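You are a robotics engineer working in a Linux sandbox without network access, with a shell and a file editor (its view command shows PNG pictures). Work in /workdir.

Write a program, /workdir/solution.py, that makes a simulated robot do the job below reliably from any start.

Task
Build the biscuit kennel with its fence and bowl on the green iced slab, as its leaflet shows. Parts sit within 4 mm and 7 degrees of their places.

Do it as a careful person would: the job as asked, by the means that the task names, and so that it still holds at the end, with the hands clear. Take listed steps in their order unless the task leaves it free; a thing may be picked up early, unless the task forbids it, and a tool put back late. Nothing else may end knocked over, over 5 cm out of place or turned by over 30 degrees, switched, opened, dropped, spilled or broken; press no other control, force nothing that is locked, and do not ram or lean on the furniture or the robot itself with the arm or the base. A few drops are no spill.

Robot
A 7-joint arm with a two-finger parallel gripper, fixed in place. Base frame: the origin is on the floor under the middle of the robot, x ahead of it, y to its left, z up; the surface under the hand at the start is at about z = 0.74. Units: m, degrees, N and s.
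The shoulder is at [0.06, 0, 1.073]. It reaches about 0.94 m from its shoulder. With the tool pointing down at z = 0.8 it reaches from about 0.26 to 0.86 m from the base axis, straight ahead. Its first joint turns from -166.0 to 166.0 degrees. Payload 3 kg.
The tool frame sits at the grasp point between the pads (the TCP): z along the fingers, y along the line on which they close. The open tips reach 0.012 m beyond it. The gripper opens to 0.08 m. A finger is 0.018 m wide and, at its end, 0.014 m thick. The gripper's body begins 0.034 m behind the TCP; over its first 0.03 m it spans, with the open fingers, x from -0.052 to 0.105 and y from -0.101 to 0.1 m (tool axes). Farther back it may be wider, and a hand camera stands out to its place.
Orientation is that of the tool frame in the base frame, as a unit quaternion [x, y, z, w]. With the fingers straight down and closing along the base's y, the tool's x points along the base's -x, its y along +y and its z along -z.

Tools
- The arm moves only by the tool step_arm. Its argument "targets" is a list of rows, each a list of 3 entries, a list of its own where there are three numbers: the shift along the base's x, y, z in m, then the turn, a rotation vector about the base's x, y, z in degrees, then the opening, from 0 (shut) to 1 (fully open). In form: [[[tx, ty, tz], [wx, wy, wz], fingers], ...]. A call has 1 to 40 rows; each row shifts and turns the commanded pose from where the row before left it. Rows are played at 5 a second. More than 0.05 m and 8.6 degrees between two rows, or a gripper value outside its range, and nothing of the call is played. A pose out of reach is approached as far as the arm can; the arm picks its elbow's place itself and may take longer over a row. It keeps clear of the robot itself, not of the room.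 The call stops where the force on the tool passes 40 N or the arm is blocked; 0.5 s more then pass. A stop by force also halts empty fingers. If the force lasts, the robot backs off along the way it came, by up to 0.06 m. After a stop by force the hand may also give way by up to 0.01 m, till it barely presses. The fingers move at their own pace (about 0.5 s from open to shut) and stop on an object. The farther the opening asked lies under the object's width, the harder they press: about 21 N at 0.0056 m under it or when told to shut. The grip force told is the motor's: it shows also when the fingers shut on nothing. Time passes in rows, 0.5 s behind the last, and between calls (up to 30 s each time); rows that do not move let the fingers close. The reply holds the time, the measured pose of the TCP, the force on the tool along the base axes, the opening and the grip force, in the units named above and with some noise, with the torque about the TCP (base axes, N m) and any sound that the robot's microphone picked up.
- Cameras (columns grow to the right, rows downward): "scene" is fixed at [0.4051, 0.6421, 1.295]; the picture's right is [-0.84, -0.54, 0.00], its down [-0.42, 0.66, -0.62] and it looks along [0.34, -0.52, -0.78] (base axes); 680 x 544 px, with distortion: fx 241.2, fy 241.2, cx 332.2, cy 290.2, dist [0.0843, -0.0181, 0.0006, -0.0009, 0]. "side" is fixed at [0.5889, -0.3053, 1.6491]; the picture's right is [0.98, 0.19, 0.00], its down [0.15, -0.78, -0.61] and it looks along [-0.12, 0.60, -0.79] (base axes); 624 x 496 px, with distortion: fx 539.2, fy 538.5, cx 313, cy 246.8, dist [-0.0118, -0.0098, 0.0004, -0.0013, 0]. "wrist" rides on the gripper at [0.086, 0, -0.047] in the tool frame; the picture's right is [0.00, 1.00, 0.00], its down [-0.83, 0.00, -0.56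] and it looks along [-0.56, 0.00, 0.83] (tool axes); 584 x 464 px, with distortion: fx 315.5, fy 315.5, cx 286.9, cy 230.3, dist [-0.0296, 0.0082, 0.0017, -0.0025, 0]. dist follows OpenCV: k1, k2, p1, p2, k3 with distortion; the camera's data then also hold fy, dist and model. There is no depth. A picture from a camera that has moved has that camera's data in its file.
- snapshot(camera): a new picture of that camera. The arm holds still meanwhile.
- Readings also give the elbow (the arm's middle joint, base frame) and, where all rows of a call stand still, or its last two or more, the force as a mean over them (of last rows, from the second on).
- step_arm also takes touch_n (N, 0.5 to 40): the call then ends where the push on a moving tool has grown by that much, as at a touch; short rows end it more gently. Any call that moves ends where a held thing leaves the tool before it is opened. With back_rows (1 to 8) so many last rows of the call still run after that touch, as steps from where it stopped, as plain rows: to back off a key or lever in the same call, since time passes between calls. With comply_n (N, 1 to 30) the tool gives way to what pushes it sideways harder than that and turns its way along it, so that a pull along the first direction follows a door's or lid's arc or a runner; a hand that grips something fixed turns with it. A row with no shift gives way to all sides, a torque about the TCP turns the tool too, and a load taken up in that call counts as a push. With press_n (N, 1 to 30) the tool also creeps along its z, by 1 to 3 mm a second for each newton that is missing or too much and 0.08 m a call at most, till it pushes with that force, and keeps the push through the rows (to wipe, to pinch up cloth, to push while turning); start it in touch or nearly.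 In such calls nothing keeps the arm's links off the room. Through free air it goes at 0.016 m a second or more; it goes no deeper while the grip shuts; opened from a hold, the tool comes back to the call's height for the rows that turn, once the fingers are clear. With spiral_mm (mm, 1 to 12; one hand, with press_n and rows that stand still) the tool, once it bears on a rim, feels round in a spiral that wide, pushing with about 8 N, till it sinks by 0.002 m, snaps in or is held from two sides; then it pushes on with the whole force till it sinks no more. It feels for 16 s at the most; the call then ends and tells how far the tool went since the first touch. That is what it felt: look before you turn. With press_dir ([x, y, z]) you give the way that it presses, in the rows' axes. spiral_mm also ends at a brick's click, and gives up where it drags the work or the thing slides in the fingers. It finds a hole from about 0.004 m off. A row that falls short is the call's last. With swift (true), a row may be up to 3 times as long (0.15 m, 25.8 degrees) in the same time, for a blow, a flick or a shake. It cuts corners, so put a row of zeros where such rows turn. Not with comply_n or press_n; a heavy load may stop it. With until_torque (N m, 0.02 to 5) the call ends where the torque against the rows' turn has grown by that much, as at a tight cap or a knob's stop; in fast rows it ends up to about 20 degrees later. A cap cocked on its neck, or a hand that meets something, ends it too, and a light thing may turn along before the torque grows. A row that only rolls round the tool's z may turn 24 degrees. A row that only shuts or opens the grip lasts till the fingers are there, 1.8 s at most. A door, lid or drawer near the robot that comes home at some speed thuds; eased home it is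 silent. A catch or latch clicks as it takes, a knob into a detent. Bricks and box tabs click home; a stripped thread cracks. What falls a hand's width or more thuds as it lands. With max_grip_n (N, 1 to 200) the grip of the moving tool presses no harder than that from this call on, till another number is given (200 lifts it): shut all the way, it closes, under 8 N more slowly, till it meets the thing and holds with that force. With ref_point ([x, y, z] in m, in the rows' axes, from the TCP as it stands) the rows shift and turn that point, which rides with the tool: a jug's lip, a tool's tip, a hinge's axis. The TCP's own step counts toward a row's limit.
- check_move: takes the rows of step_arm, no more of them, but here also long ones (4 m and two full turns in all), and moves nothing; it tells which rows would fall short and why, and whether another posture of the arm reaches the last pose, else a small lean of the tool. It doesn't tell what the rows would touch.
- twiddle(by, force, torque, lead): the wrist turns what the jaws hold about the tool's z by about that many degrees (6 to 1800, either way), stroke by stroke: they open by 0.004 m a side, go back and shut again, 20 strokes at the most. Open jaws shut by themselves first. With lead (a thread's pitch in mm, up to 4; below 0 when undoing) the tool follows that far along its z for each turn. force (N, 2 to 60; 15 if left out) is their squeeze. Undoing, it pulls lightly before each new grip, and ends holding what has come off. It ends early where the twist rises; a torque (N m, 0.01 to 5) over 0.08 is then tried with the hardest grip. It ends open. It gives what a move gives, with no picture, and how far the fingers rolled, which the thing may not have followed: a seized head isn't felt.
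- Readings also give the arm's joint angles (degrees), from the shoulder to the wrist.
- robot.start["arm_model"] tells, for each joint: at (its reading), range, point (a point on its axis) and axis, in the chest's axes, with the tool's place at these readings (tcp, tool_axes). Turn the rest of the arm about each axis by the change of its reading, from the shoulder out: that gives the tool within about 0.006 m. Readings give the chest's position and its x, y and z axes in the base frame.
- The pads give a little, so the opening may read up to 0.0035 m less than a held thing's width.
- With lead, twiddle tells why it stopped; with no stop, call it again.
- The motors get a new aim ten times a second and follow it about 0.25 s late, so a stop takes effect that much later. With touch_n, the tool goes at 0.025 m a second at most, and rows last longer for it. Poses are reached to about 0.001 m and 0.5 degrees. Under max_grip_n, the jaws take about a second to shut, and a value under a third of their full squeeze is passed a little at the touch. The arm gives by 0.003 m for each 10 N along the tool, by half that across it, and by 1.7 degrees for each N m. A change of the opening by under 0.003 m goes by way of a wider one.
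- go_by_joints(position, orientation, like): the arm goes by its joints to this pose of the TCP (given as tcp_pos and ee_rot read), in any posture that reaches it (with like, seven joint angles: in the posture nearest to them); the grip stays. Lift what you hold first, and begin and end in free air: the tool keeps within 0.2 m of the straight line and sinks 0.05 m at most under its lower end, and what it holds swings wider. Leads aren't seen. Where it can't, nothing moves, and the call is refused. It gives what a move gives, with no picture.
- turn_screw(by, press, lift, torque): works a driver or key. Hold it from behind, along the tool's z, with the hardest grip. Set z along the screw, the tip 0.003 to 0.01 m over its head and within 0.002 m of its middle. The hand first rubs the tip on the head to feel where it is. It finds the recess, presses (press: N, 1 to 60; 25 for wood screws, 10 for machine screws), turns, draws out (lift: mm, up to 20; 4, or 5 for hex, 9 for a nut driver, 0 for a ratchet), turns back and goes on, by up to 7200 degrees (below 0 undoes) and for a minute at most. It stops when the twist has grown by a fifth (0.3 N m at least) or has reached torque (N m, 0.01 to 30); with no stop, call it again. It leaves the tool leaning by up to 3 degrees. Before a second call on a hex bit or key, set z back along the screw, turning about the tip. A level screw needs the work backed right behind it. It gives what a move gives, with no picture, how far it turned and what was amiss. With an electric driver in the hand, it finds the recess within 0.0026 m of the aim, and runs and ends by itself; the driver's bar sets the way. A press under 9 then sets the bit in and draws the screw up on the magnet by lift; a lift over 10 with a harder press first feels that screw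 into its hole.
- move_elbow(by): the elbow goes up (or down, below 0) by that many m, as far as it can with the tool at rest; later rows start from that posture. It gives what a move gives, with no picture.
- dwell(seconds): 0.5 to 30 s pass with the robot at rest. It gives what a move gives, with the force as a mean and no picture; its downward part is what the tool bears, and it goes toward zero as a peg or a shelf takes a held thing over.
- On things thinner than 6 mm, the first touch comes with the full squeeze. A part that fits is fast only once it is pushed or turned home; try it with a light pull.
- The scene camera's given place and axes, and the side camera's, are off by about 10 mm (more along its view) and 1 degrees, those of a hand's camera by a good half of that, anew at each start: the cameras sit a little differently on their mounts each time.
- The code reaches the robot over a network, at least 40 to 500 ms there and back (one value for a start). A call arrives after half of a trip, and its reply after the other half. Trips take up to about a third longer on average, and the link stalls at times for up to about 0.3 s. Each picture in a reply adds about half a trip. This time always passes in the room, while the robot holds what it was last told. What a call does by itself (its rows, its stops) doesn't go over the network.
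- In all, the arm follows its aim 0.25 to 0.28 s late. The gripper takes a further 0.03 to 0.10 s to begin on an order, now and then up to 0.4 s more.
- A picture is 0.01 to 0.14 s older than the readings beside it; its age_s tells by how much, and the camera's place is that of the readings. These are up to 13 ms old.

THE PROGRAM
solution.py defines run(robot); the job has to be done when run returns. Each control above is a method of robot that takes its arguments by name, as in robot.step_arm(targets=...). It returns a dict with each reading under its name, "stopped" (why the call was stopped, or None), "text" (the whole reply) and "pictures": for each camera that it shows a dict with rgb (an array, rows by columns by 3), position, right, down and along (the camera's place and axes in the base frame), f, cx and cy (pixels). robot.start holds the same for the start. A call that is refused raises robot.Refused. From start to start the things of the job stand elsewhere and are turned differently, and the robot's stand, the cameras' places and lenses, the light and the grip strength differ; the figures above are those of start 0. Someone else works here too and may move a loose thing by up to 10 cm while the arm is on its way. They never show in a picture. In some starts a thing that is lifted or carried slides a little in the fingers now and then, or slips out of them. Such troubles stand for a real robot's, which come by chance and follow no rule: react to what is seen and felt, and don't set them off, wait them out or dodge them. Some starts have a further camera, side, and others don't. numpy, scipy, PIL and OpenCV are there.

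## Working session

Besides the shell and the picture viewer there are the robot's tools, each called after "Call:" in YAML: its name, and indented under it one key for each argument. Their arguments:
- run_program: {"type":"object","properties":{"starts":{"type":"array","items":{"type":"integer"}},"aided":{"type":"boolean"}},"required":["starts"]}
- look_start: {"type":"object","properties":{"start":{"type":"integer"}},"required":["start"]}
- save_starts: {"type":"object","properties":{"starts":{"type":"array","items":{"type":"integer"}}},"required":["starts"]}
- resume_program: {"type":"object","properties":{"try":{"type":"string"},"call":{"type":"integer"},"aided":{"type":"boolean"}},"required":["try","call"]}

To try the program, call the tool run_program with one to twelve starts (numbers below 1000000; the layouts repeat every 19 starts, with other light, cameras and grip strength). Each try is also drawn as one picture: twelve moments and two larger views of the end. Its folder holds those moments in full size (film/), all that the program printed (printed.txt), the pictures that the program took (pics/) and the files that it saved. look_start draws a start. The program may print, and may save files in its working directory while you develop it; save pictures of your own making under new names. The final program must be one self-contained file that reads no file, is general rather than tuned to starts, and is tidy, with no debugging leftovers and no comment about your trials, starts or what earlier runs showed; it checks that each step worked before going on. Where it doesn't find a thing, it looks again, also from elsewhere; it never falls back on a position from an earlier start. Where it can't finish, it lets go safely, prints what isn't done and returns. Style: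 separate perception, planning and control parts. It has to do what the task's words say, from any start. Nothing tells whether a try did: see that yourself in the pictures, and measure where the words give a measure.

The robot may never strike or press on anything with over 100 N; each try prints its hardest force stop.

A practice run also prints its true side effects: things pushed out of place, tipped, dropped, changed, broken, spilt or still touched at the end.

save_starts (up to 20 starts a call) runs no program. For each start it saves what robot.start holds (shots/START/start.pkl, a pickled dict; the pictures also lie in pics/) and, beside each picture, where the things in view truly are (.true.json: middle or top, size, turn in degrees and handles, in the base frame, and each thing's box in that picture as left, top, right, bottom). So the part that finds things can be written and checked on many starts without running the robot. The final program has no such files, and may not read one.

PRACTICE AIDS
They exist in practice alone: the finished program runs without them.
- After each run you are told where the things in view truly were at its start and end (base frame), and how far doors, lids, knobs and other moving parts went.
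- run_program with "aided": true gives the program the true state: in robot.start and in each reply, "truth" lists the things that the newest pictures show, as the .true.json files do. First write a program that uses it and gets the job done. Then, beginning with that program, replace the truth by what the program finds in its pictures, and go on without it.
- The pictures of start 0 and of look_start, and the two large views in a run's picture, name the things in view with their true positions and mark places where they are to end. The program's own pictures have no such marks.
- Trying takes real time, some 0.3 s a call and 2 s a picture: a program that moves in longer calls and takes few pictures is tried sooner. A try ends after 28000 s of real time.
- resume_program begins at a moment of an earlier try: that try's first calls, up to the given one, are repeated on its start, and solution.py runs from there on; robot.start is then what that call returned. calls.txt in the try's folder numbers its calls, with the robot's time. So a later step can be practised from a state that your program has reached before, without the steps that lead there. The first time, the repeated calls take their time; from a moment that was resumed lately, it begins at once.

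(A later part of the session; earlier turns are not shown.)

Call:
run_program:
  starts: [39,40,42,43,45,46,48,49]
  aided: true

```text
start 39: the program ran to its end; ended at 773 s after 381 calls; force stops 0; side effects: none; picture: runs/010_start39/film.png
truly, at the start (base frame, m): closed biscuit gable middle [0.454, 0.557, 0.799], turned -45.0 degrees; biscuit doorway gable middle [0.401, 0.504, 0.799], turned -45.0 degrees; biscuit side wall middle [0.348, 0.451, 0.78], turned -45.0 degrees; biscuit side wall middle [0.295, 0.398, 0.78], turned -45.0 degrees; dark biscuit roof middle [0.776, 0.193, 0.761], turned -45.0 degrees; dark biscuit roof middle [0.851, 0.118, 0.761], turned -45.0 degrees; red striped ridge stick middle [0.737, 0.076, 0.763], turned 45.0 degrees; green striped fence post middle [0.583, 0.07, 0.774], turned -40.0 degrees; green striped fence post middle [0.417, 0.424, 0.774], turned 151.0 degrees; green striped fence post middle [0.491, 0.09, 0.765], turned -81.0 degrees; green striped fence post middle [0.452, 0.289, 0.774], turned 88.0 degrees; pink wafer rail middle [0.699, 0.037, 0.76], turned -45.0 degrees; pink wafer rail middle [0.66, -0.002, 0.76], turned -45.0 degrees; little carob bowl middle [0.406, 0.183, 0.75], turned 107.0 degrees
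truly, at the end (base frame, m): closed biscuit gable middle [0.6, 0.39, 0.817], turned -45.0 degrees; biscuit doorway gable middle [0.543, 0.333, 0.817], turned -45.0 degrees; biscuit side wall middle [0.6, 0.333, 0.798], turned -135.0 degrees; biscuit side wall middle [0.542, 0.39, 0.798], turned -135.0 degrees; dark biscuit roof middle [0.546, 0.387, 0.857], turned -45.0 degrees; dark biscuit roof middle [0.596, 0.336, 0.857], turned -45.0 degrees; red striped ridge stick middle [0.571, 0.362, 0.873], turned 135.0 degrees; green striped fence post middle [0.634, 0.196, 0.792], turned 4.0 degrees; green striped fence post middle [0.724, 0.286, 0.792], turned 62.0 degrees; green striped fence post middle [0.668, 0.23, 0.792], turned -22.0 degrees; green striped fence post middle [0.578, 0.253, 0.792], turned 162.0 degrees; pink wafer rail middle [0.697, 0.258, 0.805], turned 45.0 degrees; pink wafer rail middle [0.606, 0.225, 0.805], turned 135.0 degrees; little carob bowl middle [0.66, 0.291, 0.776], turned 32.0 degrees; iced lawn slab middle [0.603, 0.323, 0.763], turned -45.0 degrees; white baking board middle [0.564, 0.284, 0.751], turned -45.0 degrees

start 40: the program ran to its end; ended at 798 s after 359 calls; force stops 0; side effects: none; picture: runs/010_start40/film.png
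truly, at the start (base frame, m): closed biscuit gable middle [0.454, 0.698, 0.799], turned -45.0 degrees; biscuit doorway gable middle [0.401, 0.645, 0.799], turned -45.0 degrees; biscuit side wall middle [0.348, 0.592, 0.78], turned -45.0 degrees; biscuit side wall middle [0.295, 0.539, 0.78], turned -45.0 degrees; dark biscuit roof middle [0.776, 0.334, 0.761], turned -45.0 degrees; dark biscuit roof middle [0.87, 0.22, 0.761], turned 91.0 degrees; red striped ridge stick middle [0.737, 0.217, 0.763], turned 45.0 degrees; green striped fence post middle [0.43, 0.313, 0.765], turned -135.0 degrees; green striped fence post middle [0.179, 0.555, 0.765], turned 140.0 degrees; green striped fence post middle [0.643, 0.246, 0.774], turned -176.0 degrees; green striped fence post middle [0.295, 0.501, 0.774], turned 127.0 degrees; pink wafer rail middle [0.699, 0.178, 0.76], turned -45.0 degrees; pink wafer rail middle [0.66, 0.14, 0.76], turned -45.0 degrees; little carob bowl middle [0.503, 0.267, 0.758], turned 7.0 degrees; white baking board middle [0.564, 0.426, 0.751], turned -45.0 degrees; iced lawn slab middle [0.603, 0.465, 0.763], turned -45.0 degrees
truly, at the end (base frame, m): closed biscuit gable middle [0.6, 0.532, 0.817], turned -45.0 degrees; biscuit doorway gable middle [0.543, 0.475, 0.817], turned -45.0 degrees; biscuit side wall middle [0.6, 0.475, 0.798], turned -135.0 degrees; biscuit side wall middle [0.543, 0.532, 0.798], turned -135.0 degrees; dark biscuit roof middle [0.546, 0.528, 0.857], turned -45.0 degrees; dark biscuit roof middle [0.596, 0.477, 0.857], turned 135.0 degrees; red striped ridge stick middle [0.572, 0.504, 0.873], turned 135.0 degrees; green striped fence post middle [0.634, 0.337, 0.792], turned -120.0 degrees; green striped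 fence post middle [0.725, 0.429, 0.792], turned 94.0 degrees; green striped fence post middle [0.577, 0.394, 0.792], turned -131.0 degrees; green striped fence post middle [0.668, 0.372, 0.792], turned 127.0 degrees; pink wafer rail middle [0.697, 0.401, 0.805], turned 45.0 degrees; pink wafer rail middle [0.606, 0.365, 0.805], turned 135.0 degrees; little carob bowl middle [0.661, 0.432, 0.776], turned 37.0 degrees; iced lawn slab middle [0.603, 0.465, 0.763], turned -45.0 degrees; white baking board middle [0.564, 0.426, 0.751], turned -45.0 degrees

start 42: the program ran to its end; ended at 656 s after 263 calls; force stops 0; side effects: none; picture: runs/010_start42/film.png
truly, at the start (base frame, m): closed biscuit gable middle [0.525, 0.627, 0.799], turned -45.0 degrees; biscuit doorway gable middle [0.472, 0.574, 0.799], turned -45.0 degrees; biscuit side wall middle [0.419, 0.521, 0.78], turned -45.0 degrees; biscuit side wall middle [0.366, 0.468, 0.78], turned -45.0 degrees; dark biscuit roof middle [0.847, 0.263, 0.761], turned -45.0 degrees; dark biscuit roof middle [0.921, 0.189, 0.761], turned -45.0 degrees; red striped ridge stick middle [0.808, 0.146, 0.763], turned 45.0 degrees; green striped fence post middle [0.582, 0.196, 0.774], turned 165.0 degrees; green striped fence post middle [0.634, 0.24, 0.774], turned -134.0 degrees; green striped fence post middle [0.503, 0.612, 0.774], turned -103.0 degrees; green striped fence post middle [0.791, 0.288, 0.774], turned -156.0 degrees; pink wafer rail middle [0.769, 0.107, 0.76], turned -45.0 degrees; pink wafer rail middle [0.73, 0.069, 0.76], turned -45.0 degrees; little carob bowl middle [0.665, 0.15, 0.758], turned 84.0 degrees; white baking board middle [0.635, 0.355, 0.751], turned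 -45.0 degrees; iced lawn slab middle [0.674, 0.394, 0.763], turned -45.0 degrees
truly, at the end (base frame, m): closed biscuit gable middle [0.525, 0.627, 0.799], turned -45.0 degrees; biscuit doorway gable middle [0.472, 0.574, 0.799], turned -45.0 degrees; biscuit side wall middle [0.419, 0.521, 0.78], turned -45.0 degrees; biscuit side wall middle [0.366, 0.468, 0.78], turned -45.0 degrees; dark biscuit roof middle [0.847, 0.263, 0.761], turned -45.0 degrees; dark biscuit roof middle [0.921, 0.189, 0.761], turned -45.0 degrees; red striped ridge stick middle [0.808, 0.146, 0.763], turned 45.0 degrees; green striped fence post middle [0.582, 0.196, 0.774], turned 165.0 degrees; green striped fence post middle [0.634, 0.24, 0.774], turned -134.0 degrees; green striped fence post middle [0.503, 0.612, 0.774], turned -103.0 degrees; green striped fence post middle [0.791, 0.288, 0.774], turned -156.0 degrees; pink wafer rail middle [0.769, 0.107, 0.76], turned -45.0 degrees; pink wafer rail middle [0.73, 0.069, 0.76], turned -45.0 degrees; little carob bowl middle [0.665, 0.15, 0.758], turned 84.0 degrees; iced lawn slab middle [0.674, 0.394, 0.763], turned -45.0 degrees; white baking board middle [0.635, 0.355, 0.751], turned -45.0 degrees

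start 43: the program ran to its end; ended at 806 s after 386 calls; force stops 0; side effects: none; picture: runs/010_start43/film.png
truly, at the start (base frame, m): closed biscuit gable middle [0.525, 0.627, 0.799], turned -45.0 degrees; biscuit doorway gable middle [0.472, 0.574, 0.799], turned -45.0 degrees; biscuit side wall middle [0.419, 0.521, 0.78], turned -45.0 degrees; biscuit side wall middle [0.366, 0.468, 0.78], turned -45.0 degrees; dark biscuit roof middle [0.847, 0.263, 0.761], turned -45.0 degrees; dark biscuit roof middle [0.921, 0.189, 0.761], turned -45.0 degrees; red striped ridge stick middle [0.808, 0.146, 0.763], turned 45.0 degrees; green striped fence post middle [0.398, 0.384, 0.774], turned 140.0 degrees; green striped fence post middle [0.654, 0.209, 0.774], turned -162.0 degrees; green striped fence post middle [0.54, 0.342, 0.774], turned -112.0 degrees; green striped fence post middle [0.662, 0.113, 0.774], turned 24.0 degrees; pink wafer rail middle [0.769, 0.107, 0.76], turned -45.0 degrees; pink wafer rail middle [0.73, 0.069, 0.76], turned -45.0 degrees; little carob bowl middle [0.469, 0.303, 0.758], turned 169.0 degrees
truly, at the end (base frame, m): closed biscuit gable middle [0.67, 0.461, 0.817], turned -45.0 degrees; biscuit doorway gable middle [0.614, 0.404, 0.817], turned -45.0 degrees; biscuit side wall middle [0.67, 0.404, 0.798], turned -135.0 degrees; biscuit side wall middle [0.614, 0.462, 0.798], turned -135.0 degrees; dark biscuit roof middle [0.617, 0.458, 0.857], turned 135.0 degrees; dark biscuit roof middle [0.668, 0.408, 0.857], turned -45.0 degrees; red striped ridge stick middle [0.643, 0.433, 0.873], turned 135.0 degrees; green striped fence post middle [0.796, 0.358, 0.792], turned 35.0 degrees;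 green striped fence post middle [0.705, 0.267, 0.792], turned -134.0 degrees; green striped fence post middle [0.649, 0.323, 0.792], turned -112.0 degrees; green striped fence post middle [0.739, 0.301, 0.792], turned 96.0 degrees; pink wafer rail middle [0.767, 0.329, 0.805], turned 45.0 degrees; pink wafer rail middle [0.718, 0.125, 0.758], turned 2.0 degrees; little carob bowl middle [0.732, 0.362, 0.776], turned -147.0 degrees; iced lawn slab middle [0.674, 0.394, 0.763], turned -45.0 degrees; white baking board middle [0.635, 0.355, 0.751], turned -45.0 degrees

start 45: the program ran to its end; ended at 756 s after 393 calls; force stops 0; side effects: none; picture: runs/010_start45/film.png
truly, at the start (base frame, m): closed biscuit gable middle [0.525, 0.556, 0.799], turned -45.0 degrees; biscuit doorway gable middle [0.472, 0.503, 0.799], turned -45.0 degrees; biscuit side wall middle [0.419, 0.45, 0.78], turned -45.0 degrees; biscuit side wall middle [0.366, 0.397, 0.78], turned -45.0 degrees; dark biscuit roof middle [0.847, 0.192, 0.761], turned -45.0 degrees; dark biscuit roof middle [0.946, 0.042, 0.761], turned -40.0 degrees; red striped ridge stick middle [0.808, 0.075, 0.763], turned 45.0 degrees; green striped fence post middle [0.416, 0.279, 0.774], turned 70.0 degrees; green striped fence post middle [0.342, 0.473, 0.774], turned 167.0 degrees; green striped fence post middle [0.433, 0.322, 0.774], turned -38.0 degrees; green striped fence post middle [0.359, 0.359, 0.774], turned -68.0 degrees; pink wafer rail middle [0.769, 0.037, 0.76], turned -45.0 degrees; pink wafer rail middle [0.73, -0.002, 0.76], turned -45.0 degrees; little carob bowl middle [0.478, 0.193, 0.755], turned 29.0 degrees
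truly, at the end (base frame, m): closed biscuit gable middle [0.67, 0.39, 0.817], turned -45.0 degrees; biscuit doorway gable middle [0.614, 0.334, 0.817], turned -45.0 degrees; biscuit side wall middle [0.67, 0.334, 0.798], turned -135.0 degrees; biscuit side wall middle [0.613, 0.39, 0.798], turned -135.0 degrees; dark biscuit roof middle [0.617, 0.387, 0.857], turned -45.0 degrees; dark biscuit roof middle [0.668, 0.337, 0.857], turned -45.0 degrees; red striped ridge stick middle [0.642, 0.362, 0.873], turned 135.0 degrees; green striped fence post middle [0.705, 0.196, 0.792], turned 85.0 degrees; green striped fence post middle [0.795, 0.286, 0.792], turned 47.0 degrees; green striped fence post middle [0.648, 0.253, 0.792], turned 172.0 degrees; green striped fence post middle [0.739, 0.231, 0.792], turned -54.0 degrees; pink wafer rail middle [0.768, 0.258, 0.805], turned 45.0 degrees; pink wafer rail middle [0.677, 0.224, 0.805], turned 135.0 degrees; little carob bowl middle [0.731, 0.291, 0.776], turned 23.0 degrees; iced lawn slab middle [0.674, 0.323, 0.763], turned -45.0 degrees; white baking board middle [0.635, 0.284, 0.751], turned -45.0 degrees

start 46: the program ran to its end; ended at 723 s after 311 calls; force stops 0; side effects: none; picture: runs/010_start46/film.png
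truly, at the start (base frame, m): closed biscuit gable middle [0.384, 0.627, 0.799], turned -45.0 degrees; biscuit doorway gable middle [0.331, 0.574, 0.799], turned -45.0 degrees; biscuit side wall middle [0.278, 0.521, 0.78], turned -45.0 degrees; biscuit side wall middle [0.225, 0.468, 0.78], turned -45.0 degrees; dark biscuit roof middle [0.706, 0.263, 0.761], turned -45.0 degrees; dark biscuit roof middle [0.78, 0.189, 0.761], turned -45.0 degrees; red striped ridge stick middle [0.666, 0.146, 0.763], turned 45.0 degrees; green striped fence post middle [0.323, 0.441, 0.774], turned -153.0 degrees; green striped fence post middle [0.189, 0.443, 0.774], turned -102.0 degrees; green striped fence post middle [0.322, 0.299, 0.774], turned 24.0 degrees; green striped fence post middle [0.287, 0.403, 0.774], turned -43.0 degrees; pink wafer rail middle [0.628, 0.108, 0.76], turned -45.0 degrees; pink wafer rail middle [0.589, 0.069, 0.76], turned -45.0 degrees; little carob bowl middle [0.424, 0.268, 0.759], turned -5.0 degrees; white baking board middle [0.493, 0.355, 0.751], turned -45.0 degrees; iced lawn slab middle [0.532, 0.394, 0.763], turned -45.0 degrees
truly, at the end (base frame, m): closed biscuit gable middle [0.529, 0.461, 0.817], turned -45.0 degrees; biscuit doorway gable middle [0.472, 0.405, 0.817], turned -45.0 degrees; biscuit side wall middle [0.528, 0.405, 0.798], turned -135.0 degrees; biscuit side wall middle [0.471, 0.462, 0.798], turned -135.0 degrees; dark biscuit roof middle [0.48, 0.464, 0.857], turned -45.0 degrees; dark biscuit roof middle [0.531, 0.413, 0.857], turned -45.0 degrees; red striped ridge stick middle [0.507, 0.439, 0.873], turned 135.0 degrees; green striped fence post middle [0.321, 0.413, 0.756], turned 171.0 degrees;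 green striped fence post middle [0.598, 0.301, 0.792], turned -102.0 degrees; green striped fence post middle [0.507, 0.324, 0.792], turned -21.0 degrees; green striped fence post middle [0.563, 0.268, 0.792], turned -43.0 degrees; pink wafer rail middle [0.628, 0.108, 0.76], turned -45.0 degrees; pink wafer rail middle [0.59, 0.07, 0.76], turned -45.0 degrees; little carob bowl middle [0.59, 0.362, 0.776], turned -81.0 degrees; iced lawn slab middle [0.532, 0.394, 0.763], turned -45.0 degrees; white baking board middle [0.491, 0.353, 0.751], turned -45.0 degrees

start 48: the program ran to its end; ended at 738 s after 372 calls; force stops 0; side effects: none; picture: runs/010_start48/film.png
truly, at the start (base frame, m): closed biscuit gable middle [0.49, 0.733, 0.799], turned -45.0 degrees; biscuit doorway gable middle [0.437, 0.68, 0.799], turned -45.0 degrees; biscuit side wall middle [0.384, 0.627, 0.78], turned -45.0 degrees; biscuit side wall middle [0.331, 0.574, 0.78], turned -45.0 degrees; dark biscuit roof middle [0.812, 0.369, 0.761], turned -45.0 degrees; dark biscuit roof middle [0.881, 0.237, 0.761], turned 31.0 degrees; red striped ridge stick middle [0.772, 0.252, 0.763], turned 45.0 degrees; green striped fence post middle [0.267, 0.546, 0.765], turned -21.0 degrees; green striped fence post middle [0.405, 0.389, 0.765], turned 6.0 degrees; green striped fence post middle [0.475, 0.376, 0.774], turned 66.0 degrees; green striped fence post middle [0.621, 0.263, 0.774], turned 25.0 degrees; pink wafer rail middle [0.734, 0.214, 0.76], turned -45.0 degrees; pink wafer rail middle [0.695, 0.175, 0.76], turned -45.0 degrees; little carob bowl middle [0.554, 0.28, 0.758], turned -102.0 degrees
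truly, at the end (base frame, m): closed biscuit gable middle [0.635, 0.567, 0.817], turned 135.0 degrees; biscuit doorway gable middle [0.578, 0.511, 0.817], turned -45.0 degrees; biscuit side wall middle [0.634, 0.511, 0.798], turned -135.0 degrees; biscuit side wall middle [0.578, 0.567, 0.798], turned -135.0 degrees; dark biscuit roof middle [0.581, 0.564, 0.857], turned -45.0 degrees; dark biscuit roof middle [0.632, 0.514, 0.857], turned -45.0 degrees; red striped ridge stick middle [0.607, 0.54, 0.873], turned 135.0 degrees; green striped fence post middle [0.76, 0.464, 0.792], turned 100.0 degrees; green striped fence post middle [0.703, 0.407, 0.792], turned 20.0 degrees; green striped fence post middle [0.613, 0.429, 0.792], turned 21.0 degrees; green striped fence post middle [0.67, 0.374, 0.792], turned 55.0 degrees; pink wafer rail middle [0.731, 0.436, 0.805], turned 45.0 degrees; pink wafer rail middle [0.642, 0.401, 0.805], turned 135.0 degrees; little carob bowl middle [0.696, 0.468, 0.776], turned 34.0 degrees; iced lawn slab middle [0.638, 0.5, 0.763], turned -45.0 degrees; white baking board middle [0.599, 0.461, 0.751], turned -45.0 degrees

start 49: the program ran to its end; ended at 469 s after 242 calls; force stops 0; side effects: none; picture: runs/010_start49/film.png
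truly, at the start (base frame, m): closed biscuit gable middle [0.384, 0.698, 0.799], turned -45.0 degrees; biscuit doorway gable middle [0.331, 0.645, 0.799], turned -45.0 degrees; biscuit side wall middle [0.278, 0.592, 0.78], turned -45.0 degrees; biscuit side wall middle [0.225, 0.539, 0.78], turned -45.0 degrees; dark biscuit roof middle [0.706, 0.334, 0.761], turned -45.0 degrees; dark biscuit roof middle [0.78, 0.26, 0.761], turned -45.0 degrees; red striped ridge stick middle [0.666, 0.217, 0.763], turned 45.0 degrees; green striped fence post middle [0.327, 0.373, 0.774], turned 138.0 degrees; green striped fence post middle [0.192, 0.526, 0.774], turned 30.0 degrees; green striped fence post middle [0.386, 0.628, 0.774], turned -126.0 degrees; green striped fence post middle [0.657, 0.368, 0.774], turned -131.0 degrees; pink wafer rail middle [0.628, 0.178, 0.76], turned -45.0 degrees; pink wafer rail middle [0.589, 0.139, 0.76], turned -45.0 degrees; little carob bowl middle [0.236, 0.435, 0.755], turned -13.0 degrees
truly, at the end (base frame, m): closed biscuit gable middle [0.529, 0.532, 0.817], turned -45.0 degrees; biscuit doorway gable middle [0.473, 0.475, 0.817], turned -45.0 degrees; biscuit side wall middle [0.53, 0.475, 0.798], turned -135.0 degrees; biscuit side wall middle [0.473, 0.532, 0.798], turned -135.0 degrees; dark biscuit roof middle [0.476, 0.529, 0.857], turned -45.0 degrees; dark biscuit roof middle [0.526, 0.478, 0.857], turned -45.0 degrees; red striped ridge stick middle [0.5, 0.502, 0.873], turned 135.0 degrees; green striped fence post middle [0.327, 0.373, 0.774], turned 138.0 degrees; green striped fence post middle [0.192, 0.526, 0.774], turned 30.0 degrees; green striped fence post middle [0.386, 0.628, 0.774], turned -126.0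 degrees; green striped fence post middle [0.657, 0.368, 0.774], turned -131.0 degrees; pink wafer rail middle [0.628, 0.178, 0.76], turned -45.0 degrees; pink wafer rail middle [0.589, 0.139, 0.76], turned -45.0 degrees; little carob bowl middle [0.235, 0.435, 0.755], turned -13.0 degrees; iced lawn slab middle [0.532, 0.464, 0.763], turned -45.0 degrees; white baking board middle [0.493, 0.426, 0.751], turned -45.0 degrees
```

```bash
cd /workdir; ls; ls dev dev/src; wc -l dev/src/*; cat dev/build.sh; ls runs | tail -20
```

```text
dev
pics
runs
shots
solution.py
start0
dev:
a.png
b.png
ba.py
base.py
build.sh
cal_008_21.pkl
cal_008_23.pkl
cal_008_26.pkl
cal_008_27.pkl
cal_008_28.pkl
cal_008_29.pkl
cal_008_30.pkl
cal_008_31.pkl
cal_008_33.pkl
cal_008_35.pkl
cal_008_36.pkl
cal_008_37.pkl
cal_009_38.pkl
collect.py
dbg.py
dims.py
e1.py
e2.py
e3.py
e4.py
e5.py
eng.py
geo.py
he0.npy
held9.pkl
lib.py
main.py
mont.py
ov.py
q1.py
src
t1.py
t10.py
t11.py
t12.py
t13.py
t14.py
t15.py
t16.py
t17.py
t18.py
t19.py
t2.py
t20.py
t3.py
t4.py
t5.py
t6.py
t7.py
t8.py
t9.py

dev/src:
00_head.py
10_kit.py
20_perception.py
30_planning.py
40_control.py
50_job.py
  124 dev/src/00_head.py
  202 dev/src/10_kit.py
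  444 dev/src/20_perception.py
  276 dev/src/30_planning.py
   70 dev/src/40_control.py
  254 dev/src/50_job.py
 1370 total
#!/bin/bash
cd /workdir; cat dev/src/[0-9]*.py "$@" > solution.py; python -c "import ast;ast.parse(open('/workdir/solution.py').read())"; wc -l solution.py
008_start23
008_start26
008_start27
008_start28
008_start29
008_start30
008_start31
008_start33
008_start35
008_start36
008_start37
009_start38
010_start39
010_start40
010_start42
010_start43
010_start45
010_start46
010_start48
010_start49
```

```bash
cd /workdir; cat dev/src/00_head.py dev/src/10_kit.py
```

```text
"""Builds the biscuit kennel, its bowl and its fence on the iced slab.

Lengths are in mm and angles in degrees, except in the calls to the robot.  Poses are 4 x 4 matrices.  Most work is
done in the board frame: the origin lies on the baking board under its middle, x runs along the board toward the
fence, y toward the leaflet and z up.  The file has five parts: geometry, the kit, perception, planning and control,
followed by the job itself.
"""
import itertools
from dataclasses import dataclass, field
from functools import cache, cached_property

import cv2
import numpy as np
from scipy.spatial import ConvexHull
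from scipy.spatial.transform import Rotation


class Trouble(Exception):
    """A step has not gone as planned."""


# ======================================================================================================================
# Geometry
# ======================================================================================================================

def move(x=0.0, y=0.0, z=0.0):
    pose = np.eye(4)
    pose[:3, 3] = x, y, z
    return pose


def turn(x=0.0, y=0.0, z=0.0):
    """The pose that turns by this rotation vector."""
    pose = np.eye(4)
    pose[:3, :3] = cv2.Rodrigues(np.radians([x, y, z]).astype(float))[0]
    return pose


def frame(axes, place):
    pose = move(*place)
    pose[:3, :3] = Rotation.from_matrix(axes).as_matrix()
    return pose


def inverse(pose):
    out = np.eye(4)
    out[:3, :3] = pose[:3, :3].T
    out[:3, 3] = -pose[:3, :3].T @ pose[:3, 3]
    return out


def apply(pose, points):
    return np.asarray(points, float) @ pose[:3, :3].T + pose[:3, 3]


def twist(six):
    return move(*six[:3]) @ turn(*six[3:])


def rotation_vector(axes):
    return Rotation.from_matrix(axes).as_rotvec(degrees=True)


def difference(start, end):
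    """Shift and rotation vector from one pose to another, in the axes that both are given in."""
    return np.r_[end[:3, 3] - start[:3, 3], rotation_vector(end[:3, :3] @ start[:3, :3].T)]


def length(vector):
    return float(np.linalg.norm(vector))


def unit(vector):
    return np.asarray(vector, float) / max(length(vector), 1e-12)


def bearing(vector):
    return float(np.degrees(np.arctan2(vector[1], vector[0])))


def angle_between(a, b):
    return float(np.degrees(np.arccos(np.clip(unit(a) @ unit(b), -1, 1))))


def swing(start, end):
    """The smallest turn that takes one direction into another."""
    return turn(*unit(np.cross(start, end)) * angle_between(start, end))


def wrap(angle):
    return (angle + 180) % 360 - 180


def box(x0, x1, y0, y1, z0, z1):
    return np.array(list(itertools.product((x0, x1), (y0, y1), (z0, z1))), float)


def prism(outline, half):
    """A convex outline in the xz plane, drawn out along y."""
    return np.array([(x, y, z) for x, z in outline for y in (-half, half)], float)


def lathe(profile, sides=32):
    """A convex (radius, height) profile, turned about z."""
    around = np.arange(sides) * 2 * np.pi / sides
    return np.array([(r * np.cos(a), r * np.sin(a), z) for r, z in profile for a in around])


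def mirrored(outline):
    return [(-x, z) for x, z in outline]


def lattice(low, high, spacing):
    """Evenly spread points in a box, its faces included."""
    axes = [np.linspace(a, b, int(np.ceil((b - a) / spacing)) + 1) for a, b in zip(low, high)]
    return np.stack(np.meshgrid(*axes, indexing='ij'), axis=-1).reshape(-1, len(axes))


def some(points, count):
    return points[np.random.default_rng(0).permutation(len(points))[:count]]


def ramp(value, zero, one):
    return np.clip((value - zero) / (one - zero), 0, 1)


# ======================================================================================================================
# The kit: shapes of the parts, of the slab and of the hand, and where the leaflet puts each part
# ======================================================================================================================

TABLE = -9.0                        # height of the table top
LAWN = 18.0                         # height of the slab's green icing
LAWN_MIDDLE, LAWN_SIZE = (0, 55), (260, 175)
KENNEL = move(-50, 60, LAWN)
SLOPE = 35.0                        # of the roof
SOCKETS = (32, -13), (112, -13), (112, 35), (112, 115)
BOWL_RING = 64, 73
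DOWN = np.diag([-1.0, 1.0, -1.0, 1.0])      # the tool pointing down, its camera looking along x


class Solid:
    """A convex piece of one colour.  Pieces of one group merge into a single outline."""

    def __init__(self, corners, colour='white', group=0):
        self.corners, self.colour, self.group = corners, colour, group
        self.planes = np.unique(ConvexHull(corners).equations.round(4), axis=0)
        self.middle = corners.mean(axis=0)
        self.radius = np.linalg.norm(corners - self.middle, axis=1).max()

    def distance(self, points):
        """How far outside the points are, at least; below zero inside."""
        return (points @ self.planes[:, :3].T + self.planes[:, 3]).max(axis=1)


@dataclass(eq=False)
class Kind:
    """A kind of thing.  The colour of its first solid is the one that it is known by."""
    name: str
    solids: list
    width: float = 0.0                                  # between the pads
    round: bool = False                                 # about its z axis
    flips: list = field(default_factory=list)           # other poses in which it looks and fits the same
    rests: list = field(default_factory=list)           # turns in which it can come to rest
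    entry: float = 0.0                                  # height over its seat at which it is clear of its neighbours

    def __post_init__(self):
        self.colour = self.solids[0].colour
        self.corners = np.vstack([solid.corners for solid in self.solids])
        self.low, self.high = self.corners.min(axis=0), self.corners.max(axis=0)
        self.middle, self.radius = (self.low + self.high) / 2, length(self.high - self.low) / 2

    def distance(self, points, colour=None):
        return np.min([s.distance(points) for s in self.solids if colour in (None, s.colour)], axis=0)

    @cached_property
    def trim(self):
        """Its pieces of other colours, or else a speck."""
        return Kind(self.name, [s for s in self.solids if s.colour != self.colour] or [Solid(box(*(0, 0.01) * 3))])

    @cached_property
    def cloud(self):
        """Points that cover its surface."""
        points = np.vstack([lattice(s.corners.min(axis=0), s.corners.max(axis=0), 4) for s in self.solids])
        return np.vstack([self.corners, points[abs(self.distance(points) + 1) < 1.1]])

    @cached_property
    def core(self):
        """Points inside its coloured body."""
        points = lattice(self.low + 1.5, self.high - 1.5, 2.5)
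        return some(points[self.distance(points, self.colour) < -1], 120)

    @cached_property
    def halo(self):
        """Points a little way outside it."""
        points = lattice(self.low - 9, self.high + 9, 3)
        return some(points[abs(self.distance(points) - 7) < 2], 160)


@dataclass(eq=False)
class Thing:
    kind: Kind
    pose: np.ndarray
    quality: float = 1.0            # how well the pictures bear the pose out, from 0 to 1

    @property
    def middle(self):
        return apply(self.pose, self.kind.middle)

    def off(self, place):
        """How far it is from a place, and by what angle."""
        turns = [(inverse(place @ flip) @ self.pose)[:3, :3] for flip in [UPRIGHT] + self.kind.flips]
        angles = [angle_between(axes[:, 2], (0, 0, 1)) if self.kind.round else length(rotation_vector(axes))
                  for axes in turns]
        return length(self.middle - apply(place, self.kind.middle)), min(angles)


def biscuit(outlines):
    """An upright biscuit from the convex pieces of its outline, each given for one side of its middle."""
    return [Solid(prism(side, 3.8), 'biscuit') for piece in outlines for side in (piece, mirrored(piece))]


def gable(arch):
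    """A gable whose lower edge follows the arch from its middle to the slot for the side wall."""
    def top(x):
        return x, 99.8 - x * np.tan(np.radians(SLOPE))
    middle = [[a, b, top(b[0]), top(a[0])] for a, b in zip(arch, arch[1:]) if a[0] < b[0]]
    foot = [(35.2, 0.2), (44.8, 0.2), (44.8, 27.8), (35.2, 27.8)]
    leg = [(44.8, 0.2), (57.7, 0.2), top(57.7), top(44.8)]
    lip = [(51.8, 53.8), (57.2, 50.0), (66.4, 63.1), (61.0, 66.9)]
    return biscuit(middle + [foot, leg, lip])


def side_wall():
    return biscuit([[(0, 0.2), (33.2, 0.2), (35.2, 2.2), (35.2, 61.8), (0, 61.8)],
                    [(35.2, 29), (44.8, 29), (44.8, 61.8), (35.2, 61.8)],
                    [(44.8, 2.2), (46.8, 0.2), (57.7, 0.2), (57.7, 61.8), (44.8, 61.8)]])


def slab():
    (x, y), (long, wide) = LAWN_MIDDLE, LAWN_SIZE
    layers = [box(-long / 2 + inset, long / 2 - inset, -wide / 2 + inset, wide / 2 - inset, -depth, -depth)
              for inset, depth in ((2, 0.2), (0.3, 2), (0.3, 5.5))]
    solids = [Solid(np.vstack(layers) + (x, y, LAWN), 'lawn')]
    icing = [lathe([(12, 0), (12, 11)]) + (*place, LAWN) for place in SOCKETS]
    icing.append(lathe([(21, 0), (21, 6)]) + (*BOWL_RING, LAWN))
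    jaw = [(0, 0), (6, 0), (6, 9), (1.6, 9), (0, 6.8)]
    for row, side in itertools.product((-40, 40), (0, 180)):
        place = KENNEL @ move(y=row) @ turn(z=side)
        icing.append(apply(place @ move(x=58.8), prism(jaw, 4.9)))
        icing += [apply(place @ move(x=26.5) @ turn(z=way) @ move(x=4.8), prism(jaw, 6.3)) for way in (-90, 90)]
    return solids + [Solid(corners, group=1) for corners in icing]


def board():
    """The baking board with the low holders that the parts come in."""
    holders = [lathe([(12, 0), (12, 7)], 12) + (x, -111, 0) for x in (-100, -55, -10, 35)]
    holders += [box(-7, 7, 4.6, 11, 0, 10) * (1, side, 1) + (x, y, 0)
                for x in (-297, -243) for y in (-110, -35, 40, 115) for side in (-1, 1)]
    holders += [box(-4, 4, -16, 16, 0, 7) + (x, y, 0) for x in (230, 310) for y in (-135, -80, -25)]
    return [Solid(corners) for corners in [box(-400, 400, -165, 165, TABLE, 0)] + holders]


ABOUT = turn(z=180)
UPRIGHT, ON_SIDE, ON_FACE, OVERTURNED = np.eye(4), turn(y=90), turn(x=90), turn(x=180)
PLATE = dict(width=8, flips=[ABOUT], rests=[UPRIGHT, ON_FACE])

CLOSED_GABLE = Kind('closed gable', gable([(0, 0.2), (35.2, 0.2)]), entry=14, **PLATE)
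DOORWAY_GABLE = Kind('doorway gable', gable([(0, 51), (8.5, 48.7), (14.7, 42.5), (17, 34), (17, 0.2), (35.2, 0.2)]),
                     entry=14, **PLATE)
GABLES = CLOSED_GABLE, DOORWAY_GABLE
WALL = Kind('side wall', side_wall(), entry=82, **PLATE)
ROOF = Kind('roof', [Solid(box(-32.8, 32.8, -61.8, 61.8, 0.2, 6), 'cocoa'),
                     Solid(lathe([(8.9, 6), (8.9, 19), (4.3, 23.8)]), 'red', group=1)],
            width=18, flips=[ABOUT], rests=[UPRIGHT, turn(y=152.5)], entry=18)
STICK = Kind('ridge stick', [Solid(lathe([(5.9, -58), (5.9, 58)]), 'red'),
                             Solid(lathe([(5.9, 58), (5.9, 61.8)])), Solid(lathe([(5.9, -58), (5.9, -61.8)]))],
             width=12, round=True, flips=[OVERTURNED], rests=[ON_SIDE], entry=14)
BOWL = Kind('bowl', [Solid(lathe([(14.8, 0.2), (15.8, 1.2), (15.8, 17), (14.8, 18)]), 'carob')],
            width=32, round=True, rests=[UPRIGHT, ON_SIDE], entry=14)
POST = Kind('post', [Solid(lathe([(6.9, 4), (6.9, 29)]), 'mint'),
                     Solid(lathe([(5.3, 0.1), (6.9, 2), (6.9, 4)])), Solid(lathe([(6.9, 29), (6.9, 33.6)])),
                     Solid(lathe([(3.9, 33.6), (3.9, 47.8), (2.2, 50)]))],
            width=14, round=True, rests=[UPRIGHT, ON_SIDE], entry=22)
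RAIL = Kind('rail', [Solid(box(-53.8, 53.8, -10.8, 10.8, -3.8, 3.8), 'pink')],
            width=22, flips=[ABOUT, OVERTURNED, ABOUT @ OVERTURNED], rests=[UPRIGHT, ON_FACE], entry=22)

SLAB = Thing(Kind('slab', slab()), np.eye(4))
BOARD = Thing(Kind('board', board()), np.eye(4))
FINGER = Kind('finger', [Solid(box(-10, 10, 0, 14.5, -8, 12.5)),
                         Solid(np.vstack([box(-10, 10, 3, 15, -1, 0), box(-12, 12, 8, 29, -60, -22)]))])


def fingers(tool, opening):
    return [Thing(FINGER, tool @ side @ move(y=opening / 2)) for side in (UPRIGHT, ABOUT)]


def ground(x, y):
    """The height of what lies under these places: table, board or slab."""
    on_board = (abs(x) <= 400) & (abs(y) <= 165)
    on_slab = (abs(x - LAWN_MIDDLE[0]) <= LAWN_SIZE[0] / 2 + 5) & (abs(y - LAWN_MIDDLE[1]) <= LAWN_SIZE[1] / 2 + 5)
    return np.where(on_slab, LAWN, np.where(on_board, 0.0, TABLE))


@dataclass(eq=False)
class Seat:
    name: str
    kind: Kind
    pose: np.ndarray
    drop: float = 0.0               # the part is let go this much higher, where the fingers have no room
    thing: Thing = None             # the part that has been seen to sit there


def leaflet():
    """The places of all parts, in the leaflet's order."""
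    ridge = KENNEL @ move(z=100)
    return [Seat('back gable', CLOSED_GABLE, KENNEL @ move(y=40)),
            Seat('front gable', DOORWAY_GABLE, KENNEL @ move(y=-40)),
            Seat('right wall', WALL, KENNEL @ move(x=40) @ turn(z=90)),
            Seat('left wall', WALL, KENNEL @ move(x=-40) @ turn(z=90)),
            Seat('left roof', ROOF, ridge @ turn(y=-SLOPE) @ move(x=-34.6)),
            Seat('right roof', ROOF, ridge @ turn(y=SLOPE) @ move(x=34.6)),
            Seat('ridge stick', STICK, ridge @ move(z=6.3) @ turn(z=90) @ ON_SIDE, drop=4),
            Seat('bowl', BOWL, move(*BOWL_RING, LAWN)),
            *(Seat(f'post {n + 1}', POST, move(*place, LAWN)) for n, place in enumerate(SOCKETS)),
            Seat('side rail', RAIL, move(112, 75, LAWN + 38) @ turn(z=90)),
            Seat('front rail', RAIL, move(72, -13, LAWN + 38))]
```

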